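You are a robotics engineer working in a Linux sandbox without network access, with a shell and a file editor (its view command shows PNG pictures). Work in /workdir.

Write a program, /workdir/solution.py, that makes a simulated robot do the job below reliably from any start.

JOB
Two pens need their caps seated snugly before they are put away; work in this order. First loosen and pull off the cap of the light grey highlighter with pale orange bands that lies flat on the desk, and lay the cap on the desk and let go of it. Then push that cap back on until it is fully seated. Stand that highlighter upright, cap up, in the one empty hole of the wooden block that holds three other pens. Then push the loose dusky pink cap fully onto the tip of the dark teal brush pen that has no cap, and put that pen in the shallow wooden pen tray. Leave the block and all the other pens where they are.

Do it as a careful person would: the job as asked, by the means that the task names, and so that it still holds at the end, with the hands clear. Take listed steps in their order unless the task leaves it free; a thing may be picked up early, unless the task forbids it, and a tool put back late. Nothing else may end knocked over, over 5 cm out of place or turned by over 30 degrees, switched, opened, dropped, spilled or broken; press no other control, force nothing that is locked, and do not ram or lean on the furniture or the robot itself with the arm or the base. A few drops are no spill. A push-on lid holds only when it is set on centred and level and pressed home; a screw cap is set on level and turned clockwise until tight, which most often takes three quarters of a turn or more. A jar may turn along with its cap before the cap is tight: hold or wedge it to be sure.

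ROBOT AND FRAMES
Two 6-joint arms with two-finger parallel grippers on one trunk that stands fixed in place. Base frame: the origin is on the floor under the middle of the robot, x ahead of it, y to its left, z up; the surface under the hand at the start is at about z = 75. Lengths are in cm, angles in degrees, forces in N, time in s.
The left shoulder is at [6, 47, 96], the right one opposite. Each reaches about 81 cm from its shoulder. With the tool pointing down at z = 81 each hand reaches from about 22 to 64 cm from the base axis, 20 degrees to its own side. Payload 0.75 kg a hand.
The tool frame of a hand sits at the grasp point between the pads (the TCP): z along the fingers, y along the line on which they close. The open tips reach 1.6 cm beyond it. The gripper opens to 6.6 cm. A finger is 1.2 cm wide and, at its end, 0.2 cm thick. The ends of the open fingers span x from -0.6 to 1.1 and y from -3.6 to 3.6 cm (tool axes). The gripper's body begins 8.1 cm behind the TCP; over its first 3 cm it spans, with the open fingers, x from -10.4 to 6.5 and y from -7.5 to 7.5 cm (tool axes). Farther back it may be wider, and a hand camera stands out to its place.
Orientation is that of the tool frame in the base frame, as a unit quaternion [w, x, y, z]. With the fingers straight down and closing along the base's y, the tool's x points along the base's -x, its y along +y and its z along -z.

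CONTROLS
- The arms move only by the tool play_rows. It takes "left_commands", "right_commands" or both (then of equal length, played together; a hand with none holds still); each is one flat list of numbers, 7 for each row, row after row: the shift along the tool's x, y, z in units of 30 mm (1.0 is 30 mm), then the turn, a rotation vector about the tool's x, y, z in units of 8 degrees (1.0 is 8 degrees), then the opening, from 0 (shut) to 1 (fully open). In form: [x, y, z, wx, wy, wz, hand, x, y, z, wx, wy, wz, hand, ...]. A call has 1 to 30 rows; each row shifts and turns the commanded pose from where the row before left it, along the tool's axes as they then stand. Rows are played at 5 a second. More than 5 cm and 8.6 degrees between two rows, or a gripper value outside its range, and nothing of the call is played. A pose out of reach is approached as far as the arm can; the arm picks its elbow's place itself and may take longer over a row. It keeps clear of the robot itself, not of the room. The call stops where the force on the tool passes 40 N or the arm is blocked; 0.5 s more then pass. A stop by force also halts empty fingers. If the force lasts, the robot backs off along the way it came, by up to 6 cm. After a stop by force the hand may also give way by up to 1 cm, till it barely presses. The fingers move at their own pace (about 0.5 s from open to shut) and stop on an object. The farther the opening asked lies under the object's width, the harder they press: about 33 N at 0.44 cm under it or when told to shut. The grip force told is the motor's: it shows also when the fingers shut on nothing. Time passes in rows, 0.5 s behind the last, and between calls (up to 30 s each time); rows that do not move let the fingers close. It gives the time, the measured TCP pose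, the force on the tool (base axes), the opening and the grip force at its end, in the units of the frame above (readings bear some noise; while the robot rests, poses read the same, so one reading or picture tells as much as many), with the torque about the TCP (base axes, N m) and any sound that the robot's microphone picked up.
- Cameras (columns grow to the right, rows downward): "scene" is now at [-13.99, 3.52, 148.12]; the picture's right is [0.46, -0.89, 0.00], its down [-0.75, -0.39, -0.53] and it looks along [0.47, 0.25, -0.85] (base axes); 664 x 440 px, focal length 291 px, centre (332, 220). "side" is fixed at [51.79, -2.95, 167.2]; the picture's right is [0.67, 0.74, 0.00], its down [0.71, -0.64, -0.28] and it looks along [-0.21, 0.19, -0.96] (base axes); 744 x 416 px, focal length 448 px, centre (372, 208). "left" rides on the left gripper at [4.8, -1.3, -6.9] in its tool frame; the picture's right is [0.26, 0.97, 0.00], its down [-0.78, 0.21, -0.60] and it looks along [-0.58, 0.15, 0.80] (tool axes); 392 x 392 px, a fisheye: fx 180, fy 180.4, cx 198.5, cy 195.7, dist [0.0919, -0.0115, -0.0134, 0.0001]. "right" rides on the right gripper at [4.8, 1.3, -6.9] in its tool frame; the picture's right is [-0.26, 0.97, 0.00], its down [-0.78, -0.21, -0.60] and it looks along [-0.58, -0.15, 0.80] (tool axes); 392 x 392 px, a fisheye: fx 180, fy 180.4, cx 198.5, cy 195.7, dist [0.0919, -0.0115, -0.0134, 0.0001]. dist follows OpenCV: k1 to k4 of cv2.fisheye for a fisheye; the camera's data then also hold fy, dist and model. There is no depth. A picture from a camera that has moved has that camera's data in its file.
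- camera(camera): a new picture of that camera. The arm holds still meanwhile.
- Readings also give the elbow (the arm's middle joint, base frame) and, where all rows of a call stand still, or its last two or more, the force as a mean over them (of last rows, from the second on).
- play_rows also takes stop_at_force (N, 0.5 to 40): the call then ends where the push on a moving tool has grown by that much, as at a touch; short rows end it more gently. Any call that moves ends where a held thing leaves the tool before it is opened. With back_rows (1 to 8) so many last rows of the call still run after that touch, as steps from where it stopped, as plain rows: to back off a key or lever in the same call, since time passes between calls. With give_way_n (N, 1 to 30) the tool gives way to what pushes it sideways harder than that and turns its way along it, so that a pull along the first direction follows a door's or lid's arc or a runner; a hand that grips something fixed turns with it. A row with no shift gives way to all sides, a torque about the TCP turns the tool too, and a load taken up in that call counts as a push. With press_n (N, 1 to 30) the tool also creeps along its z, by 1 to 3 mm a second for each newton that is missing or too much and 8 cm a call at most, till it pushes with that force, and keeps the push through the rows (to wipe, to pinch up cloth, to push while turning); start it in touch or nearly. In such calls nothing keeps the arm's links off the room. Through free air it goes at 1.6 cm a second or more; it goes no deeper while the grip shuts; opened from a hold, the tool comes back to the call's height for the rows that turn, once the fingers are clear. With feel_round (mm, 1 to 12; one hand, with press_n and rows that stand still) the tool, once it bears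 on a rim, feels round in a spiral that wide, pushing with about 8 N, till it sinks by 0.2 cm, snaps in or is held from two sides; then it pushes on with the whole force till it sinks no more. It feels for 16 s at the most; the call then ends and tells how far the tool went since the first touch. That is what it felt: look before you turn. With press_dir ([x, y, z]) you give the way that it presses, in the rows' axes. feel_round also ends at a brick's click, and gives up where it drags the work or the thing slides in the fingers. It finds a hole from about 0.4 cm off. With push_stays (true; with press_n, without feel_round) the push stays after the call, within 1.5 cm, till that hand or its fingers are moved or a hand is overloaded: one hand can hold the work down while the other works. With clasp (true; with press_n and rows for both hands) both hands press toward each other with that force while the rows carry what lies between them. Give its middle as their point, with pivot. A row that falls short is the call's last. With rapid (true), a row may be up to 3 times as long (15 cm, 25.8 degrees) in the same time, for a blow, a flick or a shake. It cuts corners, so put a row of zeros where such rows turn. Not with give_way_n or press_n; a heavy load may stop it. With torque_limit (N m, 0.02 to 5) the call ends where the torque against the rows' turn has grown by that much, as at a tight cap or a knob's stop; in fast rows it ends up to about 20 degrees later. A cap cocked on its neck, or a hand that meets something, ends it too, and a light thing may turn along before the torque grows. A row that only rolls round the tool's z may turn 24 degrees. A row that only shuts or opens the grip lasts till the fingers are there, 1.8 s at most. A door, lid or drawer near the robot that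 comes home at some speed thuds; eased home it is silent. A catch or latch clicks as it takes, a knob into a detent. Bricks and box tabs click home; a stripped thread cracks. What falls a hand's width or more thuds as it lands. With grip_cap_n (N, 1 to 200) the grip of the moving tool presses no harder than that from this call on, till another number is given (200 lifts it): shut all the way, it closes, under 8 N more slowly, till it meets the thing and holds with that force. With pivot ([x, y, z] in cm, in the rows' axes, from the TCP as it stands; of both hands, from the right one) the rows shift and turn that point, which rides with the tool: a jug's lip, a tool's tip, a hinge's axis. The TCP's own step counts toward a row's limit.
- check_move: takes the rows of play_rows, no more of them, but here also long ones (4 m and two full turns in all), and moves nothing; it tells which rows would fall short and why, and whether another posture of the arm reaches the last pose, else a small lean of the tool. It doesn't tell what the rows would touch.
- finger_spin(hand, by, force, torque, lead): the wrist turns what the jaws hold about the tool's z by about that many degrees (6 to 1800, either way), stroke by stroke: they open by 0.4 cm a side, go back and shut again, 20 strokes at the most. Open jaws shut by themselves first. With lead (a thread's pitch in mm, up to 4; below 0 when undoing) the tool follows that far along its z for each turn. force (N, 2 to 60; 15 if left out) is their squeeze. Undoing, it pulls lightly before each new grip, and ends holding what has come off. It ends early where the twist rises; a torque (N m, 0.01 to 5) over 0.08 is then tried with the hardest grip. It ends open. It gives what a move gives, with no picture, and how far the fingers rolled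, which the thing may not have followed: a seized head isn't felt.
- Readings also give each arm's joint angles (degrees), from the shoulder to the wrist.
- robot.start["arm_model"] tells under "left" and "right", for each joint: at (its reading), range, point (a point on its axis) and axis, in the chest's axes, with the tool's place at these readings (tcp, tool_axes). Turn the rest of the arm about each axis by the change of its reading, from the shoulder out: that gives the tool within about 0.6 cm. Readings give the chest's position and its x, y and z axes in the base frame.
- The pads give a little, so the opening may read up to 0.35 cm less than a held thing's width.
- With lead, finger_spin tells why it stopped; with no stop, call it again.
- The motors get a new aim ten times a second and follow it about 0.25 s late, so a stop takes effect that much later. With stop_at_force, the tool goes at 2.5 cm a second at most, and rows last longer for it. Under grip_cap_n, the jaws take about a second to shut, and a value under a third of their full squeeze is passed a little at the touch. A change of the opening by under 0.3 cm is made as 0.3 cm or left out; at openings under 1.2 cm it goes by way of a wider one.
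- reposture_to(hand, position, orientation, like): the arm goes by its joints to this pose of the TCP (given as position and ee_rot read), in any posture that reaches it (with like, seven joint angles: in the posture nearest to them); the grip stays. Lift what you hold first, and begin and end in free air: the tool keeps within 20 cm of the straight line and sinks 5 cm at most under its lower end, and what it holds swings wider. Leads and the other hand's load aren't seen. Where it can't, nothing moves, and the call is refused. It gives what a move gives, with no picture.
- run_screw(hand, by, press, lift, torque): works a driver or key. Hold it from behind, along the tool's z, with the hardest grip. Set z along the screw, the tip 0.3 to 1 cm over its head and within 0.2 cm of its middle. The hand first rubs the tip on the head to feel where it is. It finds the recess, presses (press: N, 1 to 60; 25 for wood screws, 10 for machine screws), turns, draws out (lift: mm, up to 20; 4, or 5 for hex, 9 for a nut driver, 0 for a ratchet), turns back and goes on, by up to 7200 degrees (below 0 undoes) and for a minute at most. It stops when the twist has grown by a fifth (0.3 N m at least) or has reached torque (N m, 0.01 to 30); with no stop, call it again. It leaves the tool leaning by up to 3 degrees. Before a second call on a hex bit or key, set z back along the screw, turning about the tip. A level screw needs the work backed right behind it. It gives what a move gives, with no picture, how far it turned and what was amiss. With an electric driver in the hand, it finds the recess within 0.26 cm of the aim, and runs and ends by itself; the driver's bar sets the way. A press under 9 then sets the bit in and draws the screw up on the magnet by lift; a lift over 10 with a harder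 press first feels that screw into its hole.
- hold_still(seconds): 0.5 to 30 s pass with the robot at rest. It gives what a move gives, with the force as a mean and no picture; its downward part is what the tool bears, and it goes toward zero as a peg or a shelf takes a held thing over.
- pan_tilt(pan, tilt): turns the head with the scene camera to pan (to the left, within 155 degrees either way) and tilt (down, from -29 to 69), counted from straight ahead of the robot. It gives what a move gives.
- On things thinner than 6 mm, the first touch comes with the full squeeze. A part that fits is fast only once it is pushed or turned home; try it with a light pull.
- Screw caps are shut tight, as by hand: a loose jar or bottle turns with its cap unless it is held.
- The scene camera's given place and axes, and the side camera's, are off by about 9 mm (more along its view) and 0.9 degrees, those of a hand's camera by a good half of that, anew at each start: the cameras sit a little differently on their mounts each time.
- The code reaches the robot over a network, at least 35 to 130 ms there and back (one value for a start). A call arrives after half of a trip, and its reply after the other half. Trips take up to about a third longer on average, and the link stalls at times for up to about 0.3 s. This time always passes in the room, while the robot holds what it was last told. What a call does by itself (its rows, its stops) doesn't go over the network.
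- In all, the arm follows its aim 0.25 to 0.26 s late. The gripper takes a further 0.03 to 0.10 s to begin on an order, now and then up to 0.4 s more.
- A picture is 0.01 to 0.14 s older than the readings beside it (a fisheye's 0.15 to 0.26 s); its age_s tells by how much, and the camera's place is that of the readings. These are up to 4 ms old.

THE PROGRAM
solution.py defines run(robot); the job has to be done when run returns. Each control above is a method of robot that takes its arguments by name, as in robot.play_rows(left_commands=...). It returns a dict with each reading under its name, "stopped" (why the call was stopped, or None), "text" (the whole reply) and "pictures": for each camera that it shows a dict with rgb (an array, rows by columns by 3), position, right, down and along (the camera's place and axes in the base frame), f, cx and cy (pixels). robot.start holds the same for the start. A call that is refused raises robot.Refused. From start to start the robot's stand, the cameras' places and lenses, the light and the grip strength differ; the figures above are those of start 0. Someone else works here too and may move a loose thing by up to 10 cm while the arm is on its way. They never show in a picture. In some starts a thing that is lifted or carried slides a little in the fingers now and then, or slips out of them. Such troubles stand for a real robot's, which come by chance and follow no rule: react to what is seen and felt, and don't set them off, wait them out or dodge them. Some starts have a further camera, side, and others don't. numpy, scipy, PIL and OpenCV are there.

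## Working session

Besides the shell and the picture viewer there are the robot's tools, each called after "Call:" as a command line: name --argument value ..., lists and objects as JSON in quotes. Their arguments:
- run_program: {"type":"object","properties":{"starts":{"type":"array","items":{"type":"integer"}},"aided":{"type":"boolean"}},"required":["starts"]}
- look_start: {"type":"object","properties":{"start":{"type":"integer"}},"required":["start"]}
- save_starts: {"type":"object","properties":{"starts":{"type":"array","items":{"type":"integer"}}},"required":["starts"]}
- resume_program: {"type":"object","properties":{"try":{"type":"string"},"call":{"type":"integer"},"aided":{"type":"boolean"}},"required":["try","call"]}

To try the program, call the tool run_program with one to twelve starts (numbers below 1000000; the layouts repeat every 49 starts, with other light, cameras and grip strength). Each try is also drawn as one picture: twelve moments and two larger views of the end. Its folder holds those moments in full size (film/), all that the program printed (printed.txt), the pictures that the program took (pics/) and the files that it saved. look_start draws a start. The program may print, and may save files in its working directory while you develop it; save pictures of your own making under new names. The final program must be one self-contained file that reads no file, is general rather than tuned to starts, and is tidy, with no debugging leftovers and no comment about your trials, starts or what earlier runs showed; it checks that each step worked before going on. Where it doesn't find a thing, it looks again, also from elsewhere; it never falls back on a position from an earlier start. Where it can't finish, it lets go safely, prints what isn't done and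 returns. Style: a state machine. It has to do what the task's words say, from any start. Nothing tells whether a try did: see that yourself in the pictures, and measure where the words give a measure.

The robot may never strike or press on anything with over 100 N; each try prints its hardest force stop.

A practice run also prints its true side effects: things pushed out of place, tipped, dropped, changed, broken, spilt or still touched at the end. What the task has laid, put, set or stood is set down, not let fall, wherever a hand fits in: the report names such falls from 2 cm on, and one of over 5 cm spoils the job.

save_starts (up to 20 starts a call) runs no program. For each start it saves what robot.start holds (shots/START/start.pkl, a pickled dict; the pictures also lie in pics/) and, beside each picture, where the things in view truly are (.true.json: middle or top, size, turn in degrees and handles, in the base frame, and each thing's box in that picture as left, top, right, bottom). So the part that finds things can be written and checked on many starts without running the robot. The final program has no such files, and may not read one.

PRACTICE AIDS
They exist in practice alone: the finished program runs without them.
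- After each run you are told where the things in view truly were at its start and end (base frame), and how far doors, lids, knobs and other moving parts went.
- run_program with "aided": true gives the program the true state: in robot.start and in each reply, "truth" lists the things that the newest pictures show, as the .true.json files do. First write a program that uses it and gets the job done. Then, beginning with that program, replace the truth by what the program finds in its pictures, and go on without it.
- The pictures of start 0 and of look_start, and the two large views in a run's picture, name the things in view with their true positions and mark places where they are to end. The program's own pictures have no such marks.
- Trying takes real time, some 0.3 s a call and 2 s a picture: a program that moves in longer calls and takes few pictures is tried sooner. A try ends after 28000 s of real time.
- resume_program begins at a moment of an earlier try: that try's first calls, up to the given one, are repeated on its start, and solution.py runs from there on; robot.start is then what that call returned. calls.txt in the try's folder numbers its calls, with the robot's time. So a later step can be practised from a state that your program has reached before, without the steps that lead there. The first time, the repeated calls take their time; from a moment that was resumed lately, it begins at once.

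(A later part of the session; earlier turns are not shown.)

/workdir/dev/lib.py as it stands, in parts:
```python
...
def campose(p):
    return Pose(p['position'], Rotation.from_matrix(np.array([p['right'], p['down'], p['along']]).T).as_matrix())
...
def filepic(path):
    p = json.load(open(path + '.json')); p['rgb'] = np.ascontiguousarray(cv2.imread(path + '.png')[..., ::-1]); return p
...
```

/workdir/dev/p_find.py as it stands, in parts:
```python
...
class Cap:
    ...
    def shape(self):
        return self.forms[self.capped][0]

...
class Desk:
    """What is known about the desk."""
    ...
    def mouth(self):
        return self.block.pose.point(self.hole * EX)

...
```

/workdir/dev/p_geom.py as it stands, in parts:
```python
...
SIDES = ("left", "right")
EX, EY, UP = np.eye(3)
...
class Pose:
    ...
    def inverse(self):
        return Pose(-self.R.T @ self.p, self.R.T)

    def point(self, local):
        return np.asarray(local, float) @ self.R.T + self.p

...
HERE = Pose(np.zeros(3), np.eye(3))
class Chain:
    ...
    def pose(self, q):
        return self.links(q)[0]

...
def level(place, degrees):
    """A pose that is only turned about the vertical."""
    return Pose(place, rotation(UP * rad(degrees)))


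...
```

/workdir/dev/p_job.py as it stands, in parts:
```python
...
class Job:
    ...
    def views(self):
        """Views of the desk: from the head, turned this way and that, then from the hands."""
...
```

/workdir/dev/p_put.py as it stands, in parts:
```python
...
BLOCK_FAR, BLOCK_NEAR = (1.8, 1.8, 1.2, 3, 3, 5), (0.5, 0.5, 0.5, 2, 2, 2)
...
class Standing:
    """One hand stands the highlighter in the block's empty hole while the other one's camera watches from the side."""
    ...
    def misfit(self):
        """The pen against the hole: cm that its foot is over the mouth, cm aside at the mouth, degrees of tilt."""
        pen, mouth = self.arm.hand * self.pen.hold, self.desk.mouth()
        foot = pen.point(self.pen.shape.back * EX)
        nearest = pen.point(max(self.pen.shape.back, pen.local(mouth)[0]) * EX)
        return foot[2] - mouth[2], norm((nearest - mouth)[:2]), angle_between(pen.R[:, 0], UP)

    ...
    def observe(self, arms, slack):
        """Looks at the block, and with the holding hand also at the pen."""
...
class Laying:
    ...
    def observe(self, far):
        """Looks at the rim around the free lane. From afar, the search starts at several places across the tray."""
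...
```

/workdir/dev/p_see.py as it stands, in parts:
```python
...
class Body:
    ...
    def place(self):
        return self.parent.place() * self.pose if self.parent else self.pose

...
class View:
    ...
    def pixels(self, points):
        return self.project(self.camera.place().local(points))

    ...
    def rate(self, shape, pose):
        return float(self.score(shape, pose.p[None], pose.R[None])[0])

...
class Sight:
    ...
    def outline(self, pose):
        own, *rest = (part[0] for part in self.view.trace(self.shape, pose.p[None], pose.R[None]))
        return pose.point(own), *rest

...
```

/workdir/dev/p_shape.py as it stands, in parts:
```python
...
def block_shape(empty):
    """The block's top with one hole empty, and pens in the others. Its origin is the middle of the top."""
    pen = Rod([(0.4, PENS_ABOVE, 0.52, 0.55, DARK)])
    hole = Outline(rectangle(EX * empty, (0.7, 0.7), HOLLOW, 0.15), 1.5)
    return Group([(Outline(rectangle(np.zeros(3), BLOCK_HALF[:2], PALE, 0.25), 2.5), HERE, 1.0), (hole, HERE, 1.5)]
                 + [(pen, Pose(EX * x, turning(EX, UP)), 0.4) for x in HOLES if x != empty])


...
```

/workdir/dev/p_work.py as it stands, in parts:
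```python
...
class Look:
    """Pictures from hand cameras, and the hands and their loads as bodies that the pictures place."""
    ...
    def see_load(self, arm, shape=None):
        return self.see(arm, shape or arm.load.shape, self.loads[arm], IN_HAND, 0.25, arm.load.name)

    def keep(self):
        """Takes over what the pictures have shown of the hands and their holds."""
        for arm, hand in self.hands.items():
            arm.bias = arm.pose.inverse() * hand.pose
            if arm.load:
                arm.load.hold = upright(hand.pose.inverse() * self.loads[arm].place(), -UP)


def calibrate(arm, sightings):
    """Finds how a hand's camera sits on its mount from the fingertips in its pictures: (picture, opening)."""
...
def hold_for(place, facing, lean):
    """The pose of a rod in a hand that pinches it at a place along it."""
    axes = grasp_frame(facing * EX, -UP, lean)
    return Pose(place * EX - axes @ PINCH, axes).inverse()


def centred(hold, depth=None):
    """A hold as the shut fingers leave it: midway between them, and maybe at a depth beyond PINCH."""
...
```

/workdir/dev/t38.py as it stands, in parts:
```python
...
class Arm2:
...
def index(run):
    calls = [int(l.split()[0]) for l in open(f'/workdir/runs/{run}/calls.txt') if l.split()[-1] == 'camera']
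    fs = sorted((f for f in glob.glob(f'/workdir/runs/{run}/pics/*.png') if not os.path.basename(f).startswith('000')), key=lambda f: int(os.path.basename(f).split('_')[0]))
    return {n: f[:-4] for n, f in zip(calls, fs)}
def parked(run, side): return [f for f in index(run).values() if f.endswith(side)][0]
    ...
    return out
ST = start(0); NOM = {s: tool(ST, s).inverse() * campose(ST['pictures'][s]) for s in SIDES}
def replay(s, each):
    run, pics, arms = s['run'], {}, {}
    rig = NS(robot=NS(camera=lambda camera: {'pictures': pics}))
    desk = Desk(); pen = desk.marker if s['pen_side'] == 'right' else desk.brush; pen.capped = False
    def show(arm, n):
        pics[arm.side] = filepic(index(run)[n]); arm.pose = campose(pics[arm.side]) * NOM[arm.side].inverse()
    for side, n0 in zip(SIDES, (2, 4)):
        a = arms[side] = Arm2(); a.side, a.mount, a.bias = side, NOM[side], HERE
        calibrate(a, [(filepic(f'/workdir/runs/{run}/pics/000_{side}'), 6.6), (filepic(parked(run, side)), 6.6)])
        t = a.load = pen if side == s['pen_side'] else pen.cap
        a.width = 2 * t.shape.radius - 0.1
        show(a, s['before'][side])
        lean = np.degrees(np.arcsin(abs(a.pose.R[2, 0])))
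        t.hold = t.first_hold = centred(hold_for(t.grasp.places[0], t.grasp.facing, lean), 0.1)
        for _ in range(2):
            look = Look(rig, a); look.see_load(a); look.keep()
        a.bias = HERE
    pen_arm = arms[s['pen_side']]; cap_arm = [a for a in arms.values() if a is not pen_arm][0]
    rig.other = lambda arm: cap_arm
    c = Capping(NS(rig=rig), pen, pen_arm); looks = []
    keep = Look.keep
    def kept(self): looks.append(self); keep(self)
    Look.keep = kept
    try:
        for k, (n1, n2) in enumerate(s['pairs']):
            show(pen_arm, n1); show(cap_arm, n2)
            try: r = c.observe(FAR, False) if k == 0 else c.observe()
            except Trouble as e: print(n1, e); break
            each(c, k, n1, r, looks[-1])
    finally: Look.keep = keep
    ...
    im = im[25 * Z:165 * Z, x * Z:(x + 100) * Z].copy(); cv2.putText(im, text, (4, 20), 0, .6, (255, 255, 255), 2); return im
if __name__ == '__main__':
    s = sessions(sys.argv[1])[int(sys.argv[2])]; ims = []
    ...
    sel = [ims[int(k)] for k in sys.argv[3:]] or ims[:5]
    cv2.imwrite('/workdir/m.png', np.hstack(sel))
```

```bash
cd /workdir/dev; cat p_see.py p_shape.py
```

```text
# ---------------------------------------------------------------- seeing

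def colour_features(rgb):
    """Logarithmic redness, blueness and brightness: their differences do not depend on the light."""
    r, g, b = np.moveaxis(np.log(np.asarray(rgb, np.float32) + 14), -1, 0)
    return np.stack([1.3 * (r - g), b - g, 0.13 * (r + g + b)], axis=-1)


def likeness(seen, expected):
    """From 0 to 1: whether a step in colour is of the expected kind and about as strong, or stronger."""
    size = (expected ** 2).sum(-1)
    along = (seen * expected).sum(-1) / size
    aside = (seen ** 2).sum(-1) - along ** 2 * size
    strength = np.clip(along, 0, 1)
    return np.maximum(1.15 * strength * (2 - strength) - 0.15, 0) * np.exp(-aside / (0.02 + 0.3 * size * strength))


class Body:
    """A pose that is to be estimated, in its parent's frame, and how far it may be off (cm and degrees)."""

    def __init__(self, pose, slack=(0,) * 6, parent=None):
        self.prior, self.pose, self.parent = pose, pose, parent
        self.slack = np.maximum(np.r_[slack[:3], rad(slack[3:])], 1e-4)

    def place(self):
        return self.parent.place() * self.pose if self.parent else self.pose

    def line(self):
        return [self] + (self.parent.line() if self.parent else [])

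    def offset(self):
        change = self.prior.inverse() * self.pose
        return np.r_[change.p, rotation_vector(change.R)]


class View:
    """One picture, with its lens and the body of its camera."""

    def __init__(self, picture, camera):
        self.camera, self.rgb = camera, picture["rgb"].astype(np.float32)
        self.focal = np.array([picture["f"], picture.get("fy", picture["f"])], np.float32)
        self.centre = np.array([picture["cx"], picture["cy"]], np.float32) - 0.5
        self.fisheye = picture.get("dist") if picture.get("model") == "fisheye" else None
        self.features = colour_features(cv2.GaussianBlur(self.rgb, (0, 0), 0.6))
        rows, columns = self.rgb.shape[:2]
        self.clear = np.zeros((rows, columns), np.float32)
        self.clear[2:-2, 2:-2] = 1
        if self.fisheye is not None:
            self.clear *= np.hypot(*(np.mgrid[:rows, :columns] - self.centre[::-1, None, None])) < 0.53 * rows

    def project(self, points):
        """Pixels of points in the camera's frame."""
        flat, ahead = points[..., :2], points[..., 2:]
        if self.fisheye is None:
            return flat / np.maximum(ahead, 1e-3) * self.focal + self.centre
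        off = np.sqrt((flat ** 2).sum(-1, keepdims=True)) + 1e-6
        angle = np.arctan2(off, ahead)
        square = np.minimum(angle * angle, 1.7)
        k1, k2, k3, k4 = self.fisheye
        bent = angle * (1 + square * (k1 + square * (k2 + square * (k3 + square * k4))))
        return flat * (bent / off) * self.focal + self.centre

    def pixels(self, points):
        return self.project(self.camera.place().local(points))

    @staticmethod
    def sample(image, pixels):
        """Values of an image at pixels that come as an array of three axes."""
        return cv2.remap(image, pixels.astype(np.float32), None, cv2.INTER_LINEAR)

    def hide(self, points):
        """Leaves out what lies behind the hull of some points."""
        hull = cv2.convexHull(np.round(np.clip(self.pixels(points), -2000, 2000)).astype(np.int32))
        cv2.fillConvexPoly(self.clear, hull, 0)

    def trace(self, shape, places, turns):
        """A shape's edge points at many poses: in its own frame, as pixels, their outward normals, probe depths."""
        camera = self.camera.place()
        places, turns = camera.local(places).astype(np.float32), (camera.R.T @ turns).astype(np.float32)
        own, tangents = shape.edges(-np.einsum("ki,kij->kj", places, turns))
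        points = own @ turns.transpose(0, 2, 1) + places[:, None]
        pixels = self.project(points)
        along = self.project(points + 0.05 * tangents @ turns.transpose(0, 2, 1)) - pixels
        along /= np.hypot(along[..., :1], along[..., 1:]) + 1e-6
        depths = shape.depth * self.focal[0] / np.linalg.norm(points, axis=-1)
        return own, pixels, along[..., ::-1] * np.float32([1, -1]), np.maximum(depths, 1.2 * shape.depth / 0.25)

    def agreement(self, shape, places, turns):
        """For many poses, how well each edge point shows, and whether it is in sight."""
        _, pixels, normals, depths = self.trace(shape, places, turns)
        inner, outer = pixels - normals * depths[..., None], pixels + normals * np.maximum(depths, 1.8)[..., None]
        clear = self.sample(self.clear, inner) * self.sample(self.clear, outer)
        step = self.sample(self.features, inner) - self.sample(self.features, outer)
        return likeness(step, shape.contrast) * clear, clear

    def score(self, shape, places, turns):
        """For many poses, the share of a shape's outline that shows."""
        scores, worth = [], np.maximum(shape.weight, 0)
        for k in range(0, len(places), 1000):
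            good, clear = self.agreement(shape, places[k:k + 1000], turns[k:k + 1000])
            scores.append(good @ shape.weight / (0.75 * clear @ worth + 0.25 * worth.sum()))
        return np.concatenate(scores)

    def rate(self, shape, pose):
        return float(self.score(shape, pose.p[None], pose.R[None])[0])

    def climb(self, shape, pose, slack, pull=0.012, seeds=2000):
        """The best match of a shape about a pose that may be off by some slack (cm and degrees): score, pose."""
        chance, slack = np.random.default_rng(0), Body(pose, slack).slack
        pivot = pose.point(shape.centre)

        def placed(offsets):
            turns = pose.R @ Rotation.from_rotvec(offsets[:, 3:]).as_matrix()
            return pivot + offsets[:, :3] @ pose.R.T - turns @ shape.centre, turns

        def rated(offsets):
            return self.score(shape, *placed(offsets)) - pull * ((offsets / slack) ** 2).sum(1)

        best = np.vstack([np.zeros(6), chance.normal(size=(seeds, 6)) * slack])
        best = best[np.argsort(-rated(best))[:seeds // 80 + 4]]
        stride = np.minimum(slack, [1.5, 0.4, 0.6, 0.05, 0.08, 0.08])
        for size in np.geomspace(1.0, 0.08, 12):
            shape_of = (len(best), 14, 6)
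            tried = best[:, None] + chance.normal(size=shape_of) * chance.uniform(size=shape_of) * stride * size
            tried[:, 0] = best
            scores = rated(tried.reshape(-1, 6)).reshape(len(best), -1)
            best, scores = tried[np.arange(len(best)), scores.argmax(1)], scores.max(1)
        places, turns = placed(best[[scores.argmax()]])
        return self.rate(shape, Pose(places[0], turns[0])), Pose(places[0], turns[0])


class Sight:
    """A shape, as it shows in a view."""

    def __init__(self, view, shape, body):
        self.view, self.shape, self.body = view, shape, body
        self.targets = self.normals = self.weights = None

    def outline(self, pose):
        own, *rest = (part[0] for part in self.view.trace(self.shape, pose.p[None], pose.R[None]))
        return pose.point(own), *rest

    def measure(self, pose, reach):
        """Finds the shape's edges within so many pixels of where they would be at a pose."""
        view, (_, pixels, normals, depths) = self.view, self.outline(pose)
        offsets = np.arange(-reach, reach + 0.1, 0.5)
        line = pixels + normals * offsets[:, None, None]
        span = normals * np.clip(depths, 1.2, 2.5)[:, None]
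        step = view.sample(view.features, line - span) - view.sample(view.features, line + span)
        clear = view.sample(view.clear, line - span) * view.sample(view.clear, line + span)
        good = likeness(step, self.shape.contrast) * clear
        best = np.argmax(good * np.exp(-0.5 * (offsets[:, None] / reach) ** 2), axis=0)
        fine = offsets[best, None] + np.arange(-2.0, 2.1, 0.5)
        profile = view.sample(view.rgb, pixels[:, None] + normals[:, None] * fine[..., None])
        fall = (np.diff(profile, axis=1) * (profile[:, -1:] - profile[:, :1])).sum(-1)
        fall = np.maximum(fall - 0.3 * fall.max(axis=1, keepdims=True), 0) + 1e-6
        found = (fall * (fine[:, 1:] - 0.25)).sum(1) / fall.sum(1)
        self.targets, self.normals = pixels + normals * found[:, None], normals
        self.weights = good[best, np.arange(len(best))] ** 2 * self.shape.weight

    def linearised(self, bodies):
        """How far the outline misses its edges, and how that changes as the bodies move."""
        points, pixels = self.outline(self.body.place())[:2]
        nudged = self.view.pixels(points + 0.01 * np.eye(3)[:, None]) - self.view.pixels(points)
        slope = (nudged * self.normals).sum(-1).T / 0.01
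        rows = np.zeros((len(points), len(bodies), 6))
        for sign, line in ((1, self.body.line()), (-1, self.view.camera.line())):
            for link in line:
                place = link.place()
                rows[:, bodies.index(link)] += sign * np.hstack(
                    [slope @ place.R, np.cross(points - place.p, slope) @ place.R])
        return rows.reshape(len(points), -1), ((self.targets - pixels) * self.normals).sum(1), self.weights


def fit(sights):
    """Moves the bodies until the outlines lie on the edges that were found for them."""
    bodies = list(dict.fromkeys(body for sight in sights for body in sight.body.line() + sight.view.camera.line()))
    stiffness = np.concatenate([body.slack for body in bodies]) ** -2.0
    for scales in ((50, 20, 6, 3, 2, 1.5), (2, 1), (1.5, 0.8), (1, 0.7)):
        for scale in scales:
            J, errors, weights = (np.concatenate(part) for part in zip(*(sight.linearised(bodies) for sight in sights)))
            weights = weights / (1 + (errors / scale) ** 2) ** 2
            offsets = np.concatenate([body.offset() for body in bodies])
            step = np.linalg.solve(J.T @ (J * weights[:, None]) + np.diag(stiffness),
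                                   J.T @ (weights * errors) - stiffness * offsets)
            for body, change in zip(bodies, step.reshape(-1, 6)):
                body.pose = body.pose * Pose(change[:3], rotation(change[3:]))
        for sight in sights:
            sight.measure(sight.body.place(), 2.0)


# ---------------------------------------------------------------- what the things look like

# Colours, as steps in colour_features from that of the desk.
WOOD, PALE, SHADE = (0, 0, 0), (-0.06, 0.1, 0.04), (0, -0.01, -0.12)
HOLLOW, BLACK = (0.06, -0.1, -0.22), (-0.25, 0.3, -0.4)
GREY, ORANGE, SLATE, STEEL = (-0.3, 0.4, 0.1), (0.03, 0.13, 0.08), (-0.32, 0.36, -0.11), (-0.3, 0.32, 0.1)
TEAL, PINK, NIB, DARK = (-0.58, 0.43, -0.17), (0.14, 0.25, -0.1), (0.02, 0.07, -0.2), (0, 0.08, -0.24)


class Outline:
    """Straight edges (start, end, step in colour, probe depth); seen from outside, they run clockwise."""

    def __init__(self, edges, spacing):
        rows = []
        for start, end, contrast, depth in edges:
            start, end = np.array(start, float), np.array(end, float)
            count = max(round(norm(end - start) / (spacing * depth)), 2)
            rows += [(start + (end - start) * (k + 0.5) / count, unit(end - start), contrast, depth)
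                     for k in range(count)]
        self.points, self.tangents, self.contrast, self.depth = (np.array(part, np.float32) for part in zip(*rows))
        self.weight, self.centre = np.ones(len(rows), np.float32), self.points.mean(axis=0)

    def edges(self, eyes):
        size = (len(eyes), *self.points.shape)
        return np.broadcast_to(self.points, size), np.broadcast_to(self.tangents, size)


def rectangle(middle, half, contrast, depth):
    corners = np.array([(1, 1, 0), (1, -1, 0), (-1, -1, 0), (-1, 1, 0)]) * [*half, 0] + middle
    return [(corners[k - 1], corners[k], contrast, depth) for k in range(4)]


class Group:
    """Several shapes as one: (shape, pose, weight)."""

    def __init__(self, parts):
        self.parts, self.centre = parts, parts[0][0].centre
        self.contrast = np.concatenate([shape.contrast for shape, _, _ in parts])
        self.depth = np.concatenate([shape.depth for shape, _, _ in parts])
        self.weight = np.concatenate([shape.weight * weight for shape, _, weight in parts])

    def edges(self, eyes):
        found = [(pose, *shape.edges(pose.local(eyes))) for shape, pose, _ in self.parts]
        return (np.hstack([pose.point(points) for pose, points, _ in found]).astype(np.float32),
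                np.hstack([tangents @ pose.R.T for pose, _, tangents in found]).astype(np.float32))


class Rod:
    """A round thing along x, made of pieces (from x, to x, radius there, radius here, colour).

    A pen has its origin at its shoulder and a cap at its mouth, so that both have one pose when the cap is seated.
    behind and before are the colours beyond its two ends, None for an end that does not show. Where it lies alone,
    sides that run on beyond its ends count against it.
    """

    def __init__(self, pieces, behind=WOOD, before=WOOD, alone=False):
        self.pieces, self.back, self.front = pieces, pieces[0][0], pieces[-1][1]
        self.centre, self.radius = EX * (self.back + self.front) / 2, max(piece[2] for piece in pieces)
        rows = []  # x, radius, angle from the eye, slope, facing (0 side, 1 ring, 2 end), contrast, depth, weight
        for k, (start, end, first, last, colour) in enumerate(pieces):
            count = max(round((end - start) / (0.35 if end > -4 else 0.6)), 1)
            for share in (np.arange(count) + 0.5) / count:
                radius = first + share * (last - first)
                rows += [(start + share * (end - start), radius, side * 90, (last - first) / (end - start), 0,
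                          colour, min(0.6 * radius, 0.25), 1.0) for side in (1, -1)]
            beyond = pieces[k + 1][4] if k + 1 < len(pieces) else before or colour
            depth = min(0.25, 0.45 * min(piece[1] - piece[0] for piece in pieces[k:k + 2]))
            rows += [(end, last, turn, 0, 2 if beyond is WOOD else 1, np.subtract(colour, beyond), depth, 2.0)
                     for turn in (-25, 25)]
        rows += [(self.back, pieces[0][2], turn, 0, -2 if behind is WOOD else -1,
                  np.subtract(pieces[0][4], behind or pieces[0][4]), 0.25, 2.0) for turn in (-25, 25)]
        if alone:
            rows += [(end + way * beyond, self.radius, side * 90, 0, 0, piece[4], 0.25, -3.0)
                     for end, way, piece in ((self.back, -1, pieces[0]), (self.front, 1, pieces[-1]))
                     for beyond, side in product((0.9, 1.3, 1.7, 2.1), (1, -1))]
        self.x, self.r, turn, self.slope, self.facing, self.contrast, self.depth, self.weight = (
            np.array(part, np.float32) for part in zip(*(row for row in rows if norm(row[5]) > 0.2)))
        self.turn = rad(turn)

    def edges(self, eyes):
        ring = self.facing != 0
        far = np.hypot(eyes[:, 1], eyes[:, 2])[:, None]
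        end_on = (np.abs(self.facing) == 2) & ((eyes[:, :1] - self.x) * self.facing > 0)
        turn = np.where(ring, self.turn + np.pi * end_on, self.turn * (1 - np.minimum(self.r / far, 0.5) / 1.57))
        turn = (turn + np.arctan2(eyes[:, 2], eyes[:, 1])[:, None]).astype(np.float32)
        cos, sin, zero = np.cos(turn), np.sin(turn), np.zeros_like(turn)
        around = np.stack([zero, -sin, cos], -1) * (np.sign(self.facing) * (1 - 2 * end_on))[..., None]
        lengthwise = np.stack([zero + 1, self.slope * cos, self.slope * sin], -1) * -np.sign(self.turn)[:, None]
        return (np.stack([self.x + zero, self.r * cos, self.r * sin], -1),
                np.where(ring[:, None], around, lengthwise).astype(np.float32))


FINGER_EDGE = np.array([(1.46, 1.56, -1.5), (0.83, 0.26, 1.6), (0.83, 0, 1.6), (-0.13, 0, 1.6), (-1.98, 0.51, -3.5)])
FINGER_HULL = np.vstack([FINGER_EDGE, [(1.46, 0.31, -1.5), (1.9, 0.7, -4.5), (2.0, 3.6, -3.2), (-3.5, 1.0, -8),
                                       (-3.5, 4.0, -8)]])


def fingertips(width):
    """The silhouette of both fingertips in the tool's frame."""
    edges = []
    for sign in (1, -1):
        corners = (FINGER_EDGE + [0, width / 2, 0]) * [1, sign, 1]
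        edges += [(*corners[first:first + 2][::-sign], BLACK, 0.12) for first in (0, 2, 3)]
    return Outline(edges, 2.5)


MARKER_BARREL = [(-10.0, -9.4, 0.48, 0.54, GREY), (-9.4, -2.75, 0.54, 0.55, GREY), (-2.75, -2.13, 0.55, 0.55, ORANGE),
                 (-2.13, -1.81, 0.55, 0.55, GREY), (-1.81, -1.19, 0.55, 0.55, ORANGE), (-1.19, -0.87, 0.55, 0.55, GREY),
                 (-0.87, -0.25, 0.55, 0.55, ORANGE), (-0.25, 0.0, 0.55, 0.55, GREY)]
MARKER_TIP = [(0.0, 0.9, 0.44, 0.42, GREY), (0.9, 1.75, 0.42, 0.27, GREY), (1.75, 2.35, 0.18, 0.18, ORANGE)]
MARKER_CAP = [(0.0, 2.75, 0.55, 0.55, SLATE), (2.75, 3.13, 0.55, 0.55, STEEL), (3.13, 3.6, 0.55, 0.53, SLATE)]
BRUSH_BARREL = [(-14.05, -8.0, 0.38, 0.5, TEAL), (-8.0, 0.0, 0.5, 0.5, TEAL)]
BRUSH_TIP = [(0.0, 1.3, 0.42, 0.42, TEAL), (1.3, 2.7, 0.42, 0.22, TEAL), (2.7, 3.85, 0.2, 0.05, NIB)]
BRUSH_CAP = [(0.0, 1.6, 0.64, 0.64, TEAL), (1.6, 4.8, 0.64, 0.64, PINK)]

BLOCK_HALF, HOLE_DEPTH, PENS_ABOVE = np.array([5.6, 2.3, 2.9]), 5.4, 8.2
HOLES = np.array([-3.9, -1.3, 1.3, 3.9])
TRAY_HALF, TRAY_FLOOR, TRAY_RIM = np.array([9.9, 12.0]), 0.5, 1.6


def block_shape(empty):
    """The block's top with one hole empty, and pens in the others. Its origin is the middle of the top."""
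    pen = Rod([(0.4, PENS_ABOVE, 0.52, 0.55, DARK)])
    hole = Outline(rectangle(EX * empty, (0.7, 0.7), HOLLOW, 0.15), 1.5)
    return Group([(Outline(rectangle(np.zeros(3), BLOCK_HALF[:2], PALE, 0.25), 2.5), HERE, 1.0), (hole, HERE, 1.5)]
                 + [(pen, Pose(EX * x, turning(EX, UP)), 0.4) for x in HOLES if x != empty])


def rim_shape(start, end, spacing):
    """The tray's rim, from where to where across it. Its origin is the middle of the rim."""
    edges = []
    for half, contrast in ((TRAY_HALF + 0.5, PALE), (TRAY_HALF, SHADE)):
        low, high = max(start, -half[1]), min(end, half[1])
        part = rectangle(EY * (low + high) / 2, (half[0], (high - low) / 2), contrast, 0.15)
        edges += [edge for edge in part if edge[0][1] != edge[1][1] or abs(edge[0][1]) > half[1] - 0.01]
    return Outline(edges, spacing)


WHOLE_RIM = rim_shape(-np.inf, np.inf, 8.0)


def tray_shape(lane):
    """The tray's rim, of which the part around the free lane of its floor counts most."""
    shape = Group([(WHOLE_RIM, HERE, 1.0), (rim_shape(*(lane + [-1.5, 1.5]), 4.0), HERE, 1.0)])
    shape.centre = EY * lane.mean()
    return shape
```

```bash
cd /workdir/dev; grep -n "class Desk" -A42 p_find.py | head -80; cat > t41.py <<'EOF'
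from t38 import *
def stand_sessions(run):
    """pairs (watcher, holder) preceded by a lone watcher picture"""
    cams = [(n, f.split('_')[-1]) for n, f in index(run).items()]
    out, k = [], 0
    while k < len(cams) - 1:
        seq, k0 = [], k
        while k < len(cams) - 1 and cams[k + 1][0] == cams[k][0] + 1 and (cams[k][1], cams[k + 1][1]) == ('left', 'right'):
            seq.append((cams[k][0], cams[k + 1][0])); k += 2
        if len(seq) > 2:
            p = filepic(index(run)[seq[0][1]]); h = campose(p) * NOM['right'].inverse()
            if abs(h.R[2, 2]) < 0.7 and h.p[0] > 44:
                out.append(dict(run=run, pairs=seq, before={s: [n for n, t in cams[:k0] if t == s][-1] for s in SIDES}))
        if not seq: k += 1
    return out
def replay_stand(s, each):
    run, pics, arms = s['run'], {}, {}
    rig = NS(robot=NS(camera=lambda camera: {'pictures': pics}))
    desk = Desk(); pen = desk.marker; pen.capped = True
    desk.boxes = lambda: []
    def show(arm, n):
        pics[arm.side] = filepic(index(run)[n]); arm.pose = campose(pics[arm.side]) * NOM[arm.side].inverse()
    for side in SIDES:
        a = arms[side] = Arm2(); a.side, a.mount, a.bias, a.load, a.width = side, NOM[side], HERE, None, 6.6
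        calibrate(a, [(filepic(f'/workdir/runs/{run}/pics/000_{side}'), 6.6), (filepic(parked(run, side)), 6.6)])
    a = arms['right']; a.load = pen; a.width = 1.0; show(a, s['before']['right'])
    lean = np.degrees(np.arcsin(abs(a.pose.R[2, 0])))
    pen.hold = pen.first_hold = centred(hold_for(-2.0, -1, lean), 0.1)
    for _ in range(2):
        look = Look(rig, a); look.see_load(a); look.keep()
    a.bias = HERE
    show(a, s['pairs'][-1][1])
    y = min((4.1, -0.9, -5.9), key=lambda y: abs(y - (a.hand * pen.hold).p[1]))
    desk.hole = -3.9; desk.block.pose = level((52, y + 3.9, 80.8), 90); desk.block.shape = block_shape(-3.9)
    rig.other = lambda arm: arms['left']
    st = Standing(NS(rig=rig, desk=desk), a)
    show(arms['left'], s['before']['left']); st.observe([arms['left']], BLOCK_FAR)
    for k, (n1, n2) in enumerate(s['pairs']):
        show(arms['left'], n1); show(a, n2)
        try: look = st.observe([arms['left'], a], BLOCK_NEAR if k else BLOCK_FAR)
        except Trouble as e: print(n1, e); break
        each(st, k, n1, look)
def draw2(look, arm, text, c, Z=4, H=50):
    view = look.views[arm]
    im = cv2.resize(np.ascontiguousarray(view.rgb[..., ::-1].astype(np.uint8)), None, fx=Z, fy=Z, interpolation=cv2.INTER_CUBIC)
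    for S in look.sights:
        if S.view is not view: continue
        for p, g in zip(S.outline(S.body.place())[1], np.sqrt(S.weights / S.shape.weight)):
            a = tuple(np.round(((p + .5) * Z - .5) * 16).clip(-1e5, 1e5).astype(int).tolist())
            cv2.circle(im, a, 22, (0, int(255 * min(1, 2 * g)), int(255 * min(1, 2 - 2 * g))), -1, cv2.LINE_AA, 4)
    c = view.pixels(c[None])[0] * Z
    im = cv2.getRectSubPix(im, (2 * H * Z, 2 * H * Z), (float(round(c[0])) + .5, float(round(c[1])) + .5)); cv2.putText(im, text, (4, 20), 0, .6, (255, 255, 255), 2); return im
if __name__ == '__main__':
    s = stand_sessions(sys.argv[1])[int(sys.argv[2])]; ims = []
    def each(st, k, n, look):
        pen = st.arm.hand * st.pen.hold; foot = pen.point(-10 * EX) - st.desk.mouth()
        print(n, np.array(st.misfit()), foot, [round(S.view.rate(S.shape, S.body.place()), 2) for S in look.sights], st.desk.mouth(), st.arm.pose.p)
        ims.append(np.vstack([draw2(look, a, str(n), st.desk.mouth()) for a in (st.watcher, st.arm)]))
    replay_stand(s, each)
    sel = [ims[int(k)] for k in sys.argv[3:]] or ims[:4]
    cv2.imwrite('/workdir/m.png', np.hstack(sel))
EOF
export OMP_NUM_THREADS=1; python t41.py 041_start606060 0 1 2 -2 -1
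```

```text
119:class Desk:
120-    """What is known about the desk."""
121-
122-    def __init__(self):
123-        marker_cap = Cap("highlighter's cap", MARKER_CAP, SLATE, Grasp((2.1,), -1))
124-        brush_cap = Cap("pink cap", BRUSH_CAP, PINK, Grasp((2.8,), -1))
125-        self.marker = Pen("highlighter", MARKER_BARREL, MARKER_TIP, marker_cap, GREY, Grasp((-3.5, -4.2, -5.0), 1))
126-        self.brush = Pen("brush pen", BRUSH_BARREL, BRUSH_TIP, brush_cap, TEAL, Grasp((-2.2, -1.6, -3.2), 1))
127-        self.marker.capped = True
128-        self.block, self.tray = Holder("block"), Holder("tray")
129-        self.hole = None  # where along the block its empty hole is
130-        self.lane = None  # from where to where across the tray its floor is free
131-        self.bare = None  # the cells where nothing lies
132-
133-    def things(self):
134-        return [self.marker, self.marker.cap, self.brush, self.brush.cap]
135-
136-    def boxes(self, filled=False):
137-        """The obstacles, with the block's hole empty or filled: {name: (pose, half size)}."""
138-        if self.block.pose is None or self.tray.pose is None:
139-            return {"unseen": (level((50, 0, DESK), 0), np.array([28, 60, 16.0]))}
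140-        block, pens = self.block.pose, HOLES if filled else HOLES[HOLES != self.hole]
141-        return {"block": (block.shifted(-BLOCK_HALF[2] * UP), BLOCK_HALF),
142-                "pens": (slid(block, (pens[0] + pens[-1]) / 2).shifted(UP * PENS_ABOVE / 2),
143-                         np.array([(pens[-1] - pens[0]) / 2 + 0.7, 0.9, PENS_ABOVE / 2])),
144-                "tray": (self.tray.pose.shifted(-UP * TRAY_RIM / 2), np.r_[TRAY_HALF + 0.5, TRAY_RIM / 2])}
145-
146-    def find_holders(self, view):
147-        """Looks for the block and the tray unless they are known, and tells whether both are."""
148-        if not self.block.known:
149-            self.find_block(view)
150-        if not self.tray.known:
151-            self.find_tray(view)
152-        return self.block.known and self.tray.known
153-
154-    def find_block(self, view):
155-        top = TopView(view, 2 * BLOCK_HALF[2] + 4)
156-        places, matches = top.places[top.streaks(DARK)], []
157-        for _, pose in search(view, block_shape(HOLES[0]), np.array([HOLES[-1], 0, 4]), places, 5):
158-            matches += [(*view.climb(block_shape(hole), slid(pose, shift), (0.4, 0.5, 0, 0, 0, 6), 0.003, 200), hole)
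159-                        for hole, shift in product(HOLES, (0, -2.6))]
160-        for _, pose, _ in sorted(matches, key=lambda match: match[0])[-1:]:
161-            matches += [(*view.climb(block_shape(hole), pose, (1.5, 1.0, 0, 0, 0, 15), 0.001, 4000), hole)
185 [4.27 3.34 0.62] [-2.12 -2.58  4.27] [0.7, 0.49, 0.5, 0.36] [52.07 -0.54 80.8 ] [49.2  -3.79 93.39]
189 [0.7  0.33 1.38] [-0.33  0.08  0.7 ] [0.66, 0.52, 0.42, 0.44] [52.01 -0.52 80.8 ] [51.09 -1.09 89.91]
193 [1.01 0.24 1.2 ] [-0.24 -0.03  1.01] [0.66, 0.53, 0.4, 0.42] [51.99 -0.51 80.8 ] [51.17 -1.13 90.2 ]
197 [1.04 0.42 1.23] [0.41 0.11 1.04] [0.67, 0.56, 0.39, 0.37] [51.98 -0.51 80.8 ] [51.31 -1.05 90.22]
201 [0.92 0.14 0.42] [-0.13 -0.05  0.92] [0.66, 0.53, 0.41, 0.42] [52.   -0.53 80.8 ] [51.07 -1.18 90.06]
205 [0.82 0.15 0.97] [-0.12  0.08  0.82] [0.66, 0.54, 0.39, 0.41] [51.98 -0.52 80.8 ] [51.21 -1.18 89.95]
208 [0.98 0.41 1.62] [ 0.39 -0.12  0.98] [0.68, 0.54, 0.4, 0.36] [51.96 -0.54 80.8 ] [51.23 -1.14 90.15]
212 [0.79 0.16 1.02] [-0.15  0.07  0.79] [0.67, 0.53, 0.4, 0.43] [51.99 -0.51 80.8 ] [50.94 -1.16 89.96]
216 [1.   0.21 1.19] [-0.21  0.04  1.  ] [0.67, 0.47, 0.41, 0.42] [51.98 -0.53 80.8 ] [51.14 -1.04 90.23]
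220 [0.71 0.13 0.64] [ 0.12 -0.03  0.71] [0.66, 0.5, 0.4, 0.39] [51.96 -0.53 80.8 ] [51.15 -1.21 89.97]
224 [1.34 0.14 0.93] [0.03 0.14 1.34] [0.68, 0.51, 0.4, 0.41] [52.   -0.53 80.8 ] [51.1  -1.1  90.47]
228 [0.98 0.23 1.38] [-0.22 -0.03  0.98] [0.67, 0.53, 0.4, 0.42] [51.97 -0.54 80.8 ] [51.13 -1.2  90.21]
231 [0.92 0.2  1.07] [ 0.19 -0.06  0.92] [0.67, 0.52, 0.4, 0.38] [51.97 -0.53 80.8 ] [51.15 -1.2  90.1 ]
235 [0.91 0.18 0.34] [-0.18 -0.04  0.91] [0.67, 0.52, 0.4, 0.43] [51.99 -0.53 80.8 ] [51.03 -1.21 90.13]
238 [0.87 0.08 0.19] [-0.01 -0.08  0.87] [0.67, 0.51, 0.4, 0.39] [51.98 -0.53 80.8 ] [51.15 -1.2  90.11]
242 [1.06 0.45 1.29] [0.45 0.08 1.06] [0.68, 0.55, 0.39, 0.36] [51.98 -0.54 80.8 ] [51.32 -1.06 90.19]
245 [0.94 0.25 0.97] [-0.23  0.08  0.94] [0.67, 0.46, 0.4, 0.4] [52.   -0.53 80.8 ] [51.11 -1.14 90.04]
249 [0.74 0.24 0.84] [0.21 0.11 0.74] [0.67, 0.53, 0.4, 0.4] [51.96 -0.53 80.8 ] [51.19 -1.04 89.98]
252 [0.79 0.08 0.23] [-0.04 -0.07  0.79] [0.67, 0.46, 0.41, 0.4] [51.97 -0.54 80.8 ] [51.06 -1.2  89.98]
```

View /workdir/m.png

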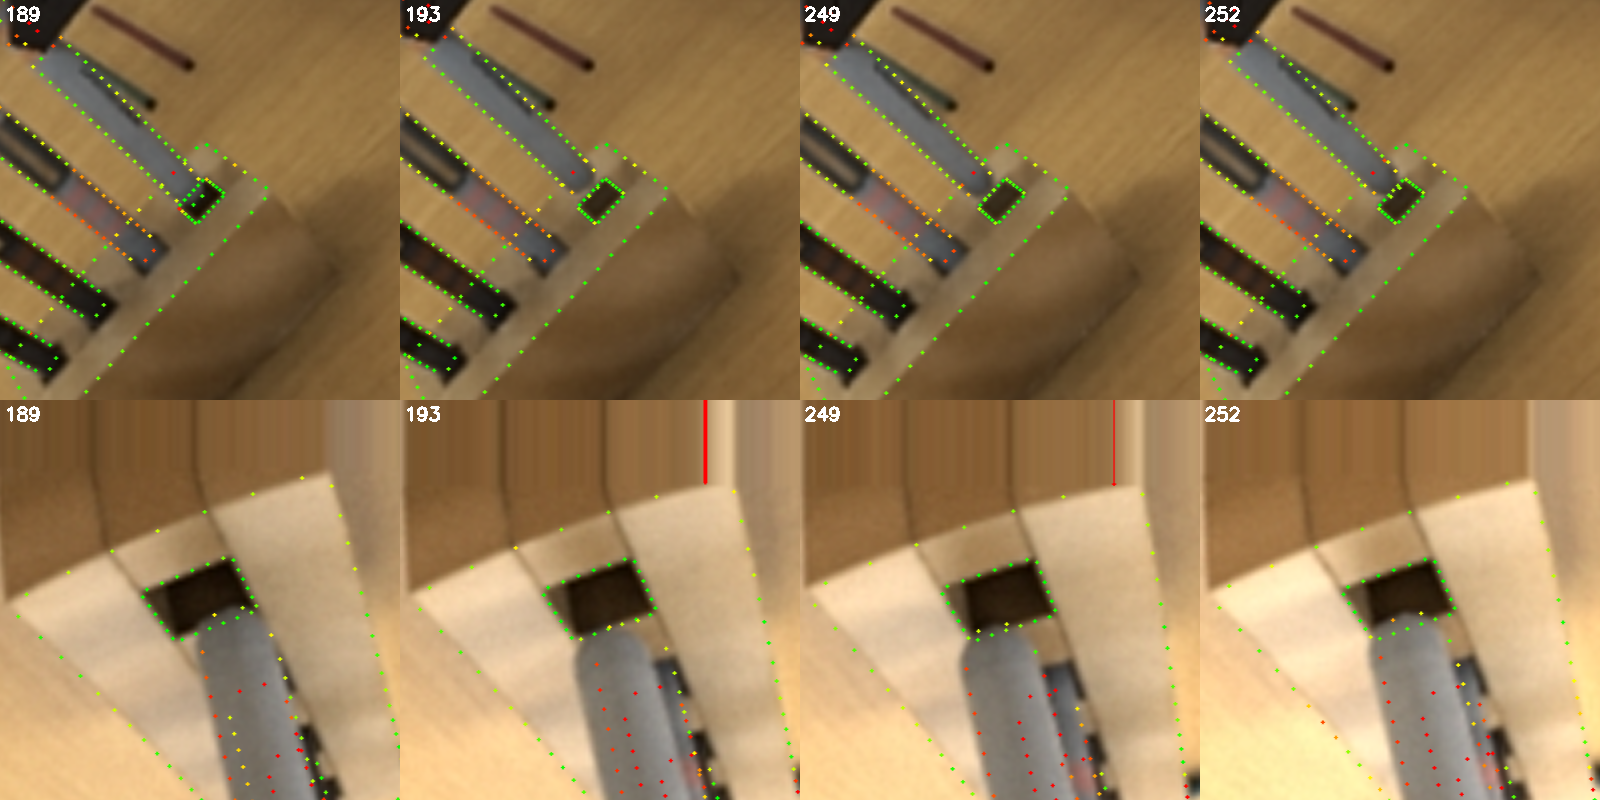

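```bash
cd /workdir/dev; sed -n '/^class Arm/,$p' p_arm.py
```

```text
class Arm:
    """One arm: what it reads, what it was last told, and what it holds."""

    def __init__(self, start, side):
        self.side, self.chain = side, Chain(start, side)
        self.outward = EY if side == "left" else -EY
        self.read(start)
        self.aim = self.q.copy()
        self.learnt = np.zeros((2, 6))
        self.opening = 1.0
        self.bias = HERE  # where the hand truly is, seen from where it is read
        self.mount = self.pose.inverse() * camera_pose(start["pictures"][side])
        self.load = None

    @property
    def hand(self):
        return self.pose * self.bias

    @property
    def pinches(self):
        """Whether the opening is that of fingers that have a pen or a cap across its middle."""
        return 0.8 < self.width < 1.7

    @property
    def emptied(self):
        """Whether the load has left the fingers."""
        return self.load is not None and self.width < 0.4

    def read(self, reply):
        side = self.side
        w, x, y, z = reply[side + "_ee_rot"]
        self.pose = Pose(reply[side + "_position"], Rotation.from_quat([x, y, z, w]).as_matrix())
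        self.angles = reply[side + "_joint angles"]
        self.q = self.chain.solve(self.pose, rad(np.array(self.angles)[self.chain.used]))[0]
        self.width = reply[side + "_gripper_width"]

    def balls(self, q, width=None, loaded=True):
        """Balls (x, y, z, radius) that cover the forearm, the hand and what it holds."""
        pose, points, _ = self.chain.links(q)
        fingers = FINGER_BALLS + [0, (self.width if width is None else width) / 2, 0, 0]
        own = np.vstack([fingers, fingers * [1, -1, 1, 1], HAND_BALLS])
        if self.load and loaded:
            own = np.vstack([own, self.load.balls(self.load.hold)])
        forearm = np.c_[np.linspace(points[4], points[2], 6), np.full(6, 4.0)]
        return np.vstack([np.c_[pose.point(own[:, :3]), own[:, 3]], forearm])

    def rows(self, aims):
        """Rows of play_rows that take the commanded pose through these joint angles."""
        rows, pose = [], self.chain.pose(self.aim)
        for q in aims:
            following = self.chain.pose(q)
            step = pose.inverse() * following
            rows.append([*(step.p / 3.0), *(np.degrees(rotation_vector(step.R)) / 8.0), self.opening])
            pose = following
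        return rows

    def line(self, q, goal):
        """Joint angles along the straight way from q to a pose as read."""
        start, path = self.chain.pose(q), [q]
        far, turn = start.gap(goal)
        count = int(max(far / 1.5, turn / 5.0, min(far / 0.3, 5))) + 1
        for k in range(1, count + 1):
            q, error = self.chain.solve(start.towards(goal, k / count), path[-1])
            if error > 0.1 or self.chain.margin(q) < -10:
                raise Trouble(f"the {self.side} arm cannot reach that far")
            path.append(q)
        return path

    def band(self, q):
        """How far the command must lie under and over each joint's angle before the joint gives."""
        points = self.chain.links(q)[1]
        load = norm((points[4] - points[1])[:2]) - 31.0
        band = np.array([-STICTION, STICTION]) + self.learnt
        band[:, 1] -= load * rad([0.055, 0.028])
        return band

    def rest(self, q, push=(0, 0, 0)):
        """The command under which the joints stay at q while the hand exerts a force."""
        return q + self.band(q).mean(axis=0) + np.asarray(push) @ self.chain.jacobian(q)[1][:3] / STIFFNESS

    def aims_along(self, path):
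        """Commands that first take up each joint's friction and then lead it by that, so that it follows the path."""
        aims, rates = [], self.rates(path)
        for q, rate in zip([path[0]] + path, [rates[0]] * 2 + list(rates)):
            low, high = self.band(q)
            aims.append(q + low + (high - low) * np.clip(0.5 + rate / rad(0.08), 0, 1))
        return aims

    @staticmethod
    def rates(path):
        return np.diff(path, axis=0) * min(len(path) - 1, 6)

    def learn(self, path):
        """Adjusts the friction band by how far the joints fell short of a path's end."""
        short = np.clip(path[-1] - self.q, -rad(0.8), rad(0.8))
        for joint, (last, whole) in enumerate(zip(self.rates(path)[-1], path[-1] - path[0])):
            if joint not in (1, 2):
                self.learnt[:, joint] += 0.35 * short[joint]
            elif abs(last) > rad(0.04):
                stuck = abs(whole) > rad(0.1) and abs(self.q[joint] - path[0][joint]) < 0.35 * abs(whole)
                self.learnt[int(last > 0), joint] += 0.6 * short[joint] + stuck * np.sign(last) * rad(0.12)
        middle, half = self.learnt.mean(axis=0), (self.learnt[1] - self.learnt[0]) / 2
        self.learnt = middle + np.outer([-1, 1], np.clip(half, -0.5 * STICTION, STICTION))


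def ball_gap(some, others):
    return float((np.linalg.norm(some[:, None, :3] - others[:, :3], axis=2) - some[:, 3:] - others[:, 3]).min())


def box_gap(balls, pose, half):
    out = np.abs(pose.local(balls[:, :3])) - half
    return float((np.linalg.norm(np.maximum(out, 0), axis=1) + np.minimum(out.max(1), 0) - balls[:, 3]).min())


def height(balls):
    return float((balls[:, 2] - balls[:, 3]).min()) - DESK


class Rig:
    """Moves the arms by their readings, making up for friction and give in the joints."""

    def __init__(self, robot, boxes):
        self.robot, self.boxes = robot, boxes
        self.left, self.right = self.arms = [Arm(robot.start, side) for side in SIDES]
        self.sounds = ""
        self.berth = 1.5  # cm kept from the robot's own stand

    def other(self, arm):
        return self.right if arm is self.left else self.left

    def read(self, reply):
        for arm in self.arms:
            arm.read(reply)
        self.sounds += "".join(line for line in reply["text"].splitlines() if line.startswith("heard"))
        return reply

    def room(self, balls, but=None):
        gaps = [box_gap(balls, *box) for name, box in self.boxes.items() if name != but]
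        return min(box_gap(balls, *OWN_STAND) - self.berth, *gaps)

    def play(self, aims):
        """Plays lists of commanded joint angles, {arm: aims}."""
        count = max(len(path) for path in aims.values())
        aims = {arm: [arm.aim] + list(path) + [path[-1]] * (count - len(path)) for arm, path in aims.items()}
        fine = {arm: [] for arm in aims}
        for k in range(count):
            gaps = [arm.chain.pose(path[k]).gap(arm.chain.pose(path[k + 1])) for arm, path in aims.items()]
            parts = int(max(max(far / 3.0, turn / 7.0) for far, turn in gaps)) + 1
            for arm, path in aims.items():
                fine[arm] += list(arm.chain.allowed(np.linspace(path[k], path[k + 1], parts + 1)[1:]))
        for first in range(0, len(next(iter(fine.values()))), 30):
            commands = {arm.side + "_commands": np.ravel(arm.rows(path[first:first + 30])).tolist()
                        for arm, path in fine.items()}
            reply = self.read(self.robot.play_rows(**commands))
            for arm, path in fine.items():
                arm.aim = path[first:first + 30][-1]
            self.check(reply)

    def check(self, reply):
        """Raises Trouble where a move has lost its load or ended early."""
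        ended = reply["stopped"] or "out of reach" in reply["text"] and "it led out of reach"
        if ended:
            self.berth += 0.6 * ("robot's body" in reply["text"])
            for arm in self.arms:
                self.stay(arm)
        for arm in self.arms:
            if arm.emptied:
                raise Trouble(f"the {arm.load.name} slipped out of the fingers")
        if ended:
            raise Stopped(f"a move ended early: {ended}")

    def stay(self, arm):
        """Commands an arm to be where it is, so that later rows start from a known pose."""
        arm.aim = arm.rest(arm.q)
        pose = arm.chain.pose(arm.aim)
        with suppress(self.robot.Refused):
            self.read(self.robot.reposture_to(hand=arm.side, position=pose.p.tolist(), like=list(arm.angles),
                                              orientation=np.roll(Rotation.from_matrix(pose.R).as_quat(), 1).tolist()))

    def follow(self, paths, free=True):
        """Follows paths of joint angles, {arm: path}, and ends with the joints unloaded."""
        aims = {}
        for arm, path in paths.items():
            lead = arm.aims_along(path)
            aims[arm] = lead + [lead[-1], lead[-1], arm.rest(path[-1])]
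        self.play(aims)
        if free:
            for arm, path in paths.items():
                arm.learn(path)

    def move(self, goals, within=0.3, tries=1, free=True):
        """Moves hands straight to poses, {arm: pose}, and corrects until they are read within so many cm."""
        for _ in range(tries):
            self.follow({arm: arm.line(arm.q, goal * arm.bias.inverse()) for arm, goal in goals.items()}, free)
            goals = {arm: goal for arm, goal in goals.items()
                     if norm(arm.hand.point(PINCH) - goal.point(PINCH)) > within}
            if not goals:
                break

    def travel(self, arm, goal, onward=None):
        """Takes a hand to a distant pose, on the lowest clear way. The other one also makes room for a pose onward."""
        end, later, other = arm.chain.posture(goal), arm.chain.posture(onward or goal), self.other(arm)
        if end is None or later is None:
            raise Trouble(f"the {arm.side} arm cannot reach that far")
        space = np.vstack([arm.balls(end), arm.balls(later)])
        if ball_gap(space, other.balls(other.q)) < (4.5 if onward else 1.5):
            self.step_aside(other, space)
        others = other.balls(other.q)

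        def shortfall(path):
            """By how much a path comes too near anything. Close to its ends it may be as near as they are."""
            balls = [arm.balls(q) for q in path]
            leeway = np.array([(self.room(now), ball_gap(now, others), height(now)) for now in balls])
            gone = np.array([[norm(now[0] - end[0]) for end in (balls[0], balls[-1])] for now in balls])
            needed = np.minimum(leeway[0] + 0.2 * gone[:, :1], leeway[-1] + 0.2 * gone[:, 1:])
            return float((np.minimum(needed, LEEWAY) - leeway).max())

        least, best = np.inf, None
        for lift, aside in DETOURS:
            by = lift * UP + aside * arm.outward
            try:
                out, back = arm.line(arm.q, arm.pose.shifted(by)), arm.line(end, goal.shifted(by))
            except Trouble:
                continue
            count = int(np.abs(back[-1] - out[-1]).max() / rad(6)) + 2
            path = out[:-1] + list(np.linspace(out[-1], back[-1], count)) + back[-2::-1]
            least, best = min((least, best), (shortfall(path), path), key=lambda way: way[0])
            if least < 0.4:
                break
        if least > 2.5:
            raise Trouble(f"the {arm.side} arm has no clear way")
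        arm.bias = HERE
        self.follow({arm: best})

    def step_aside(self, arm, balls):
        """Takes a hand out of the space that some balls fill."""
        for aside, back, lift in sorted(product((4, 8, 14, 22), (0, 8), (0, 5, 14)), key=norm):
            goal = arm.pose.shifted(aside * arm.outward - back * EX + lift * UP)
            q = arm.chain.posture(goal)
            if arm.chain.margin(q) > 0 and ball_gap(arm.balls(q), balls) > 5 and self.room(arm.balls(q)) > 3:
                return self.travel(arm, goal)
        return self.park(arm)

    def withdraw(self, arm):
        """Draws an empty hand back from whatever may be between its fingers."""
        if height(arm.balls(arm.q)) < 12:
            self.grip(arm, max(6.6 * arm.opening, 2.8))
            with suppress(Trouble):
                self.move({arm: arm.hand.shifted(-5 * arm.hand.R[:, 2])}, free=False)

    def park(self, arm):
        goal = Pose(PARKING + 42 * arm.outward, grasp_frame(-EX, -UP, 0))
        if norm(arm.pose.p - goal.p) > 3:
            self.travel(arm, goal)

    def grip(self, arm, width):
        opening = float(np.clip(width / 6.6, 0, 1))
        if opening != arm.opening:
            arm.opening = opening
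            self.play({arm: [arm.aim] * 4})

    def touch_down(self, arm, goal, deepest):
        """Lowers a hand through a pose till it rests on something. Tells whether it met anything."""
        for below in np.arange(goal.p[2] - arm.hand.p[2] + 0.8, deepest, 0.45):
            aim, before = goal.shifted(-below * UP), arm.hand.p[2]
            self.move({arm: aim}, free=False)
            if arm.hand.p[2] - aim.p[2] > 0.35 and before - arm.hand.p[2] < 0.18 and below > -1.8:
                self.play({arm: [arm.rest(arm.q)]})
                return True
        return False

    def squeeze(self, pushes, forces, enough):
        """Both hands stay in place and exert a growing force, {arm: direction}, one step more than is enough."""
        stay, self.sounds = {arm: arm.q.copy() for arm in pushes}, ""
        with suppress(Stopped):
            for force in forces:
                reached = enough()
                self.play({arm: [arm.rest(stay[arm], force * way)] * 2 for arm, way in pushes.items()})
                if reached:
                    break
        return enough()
```

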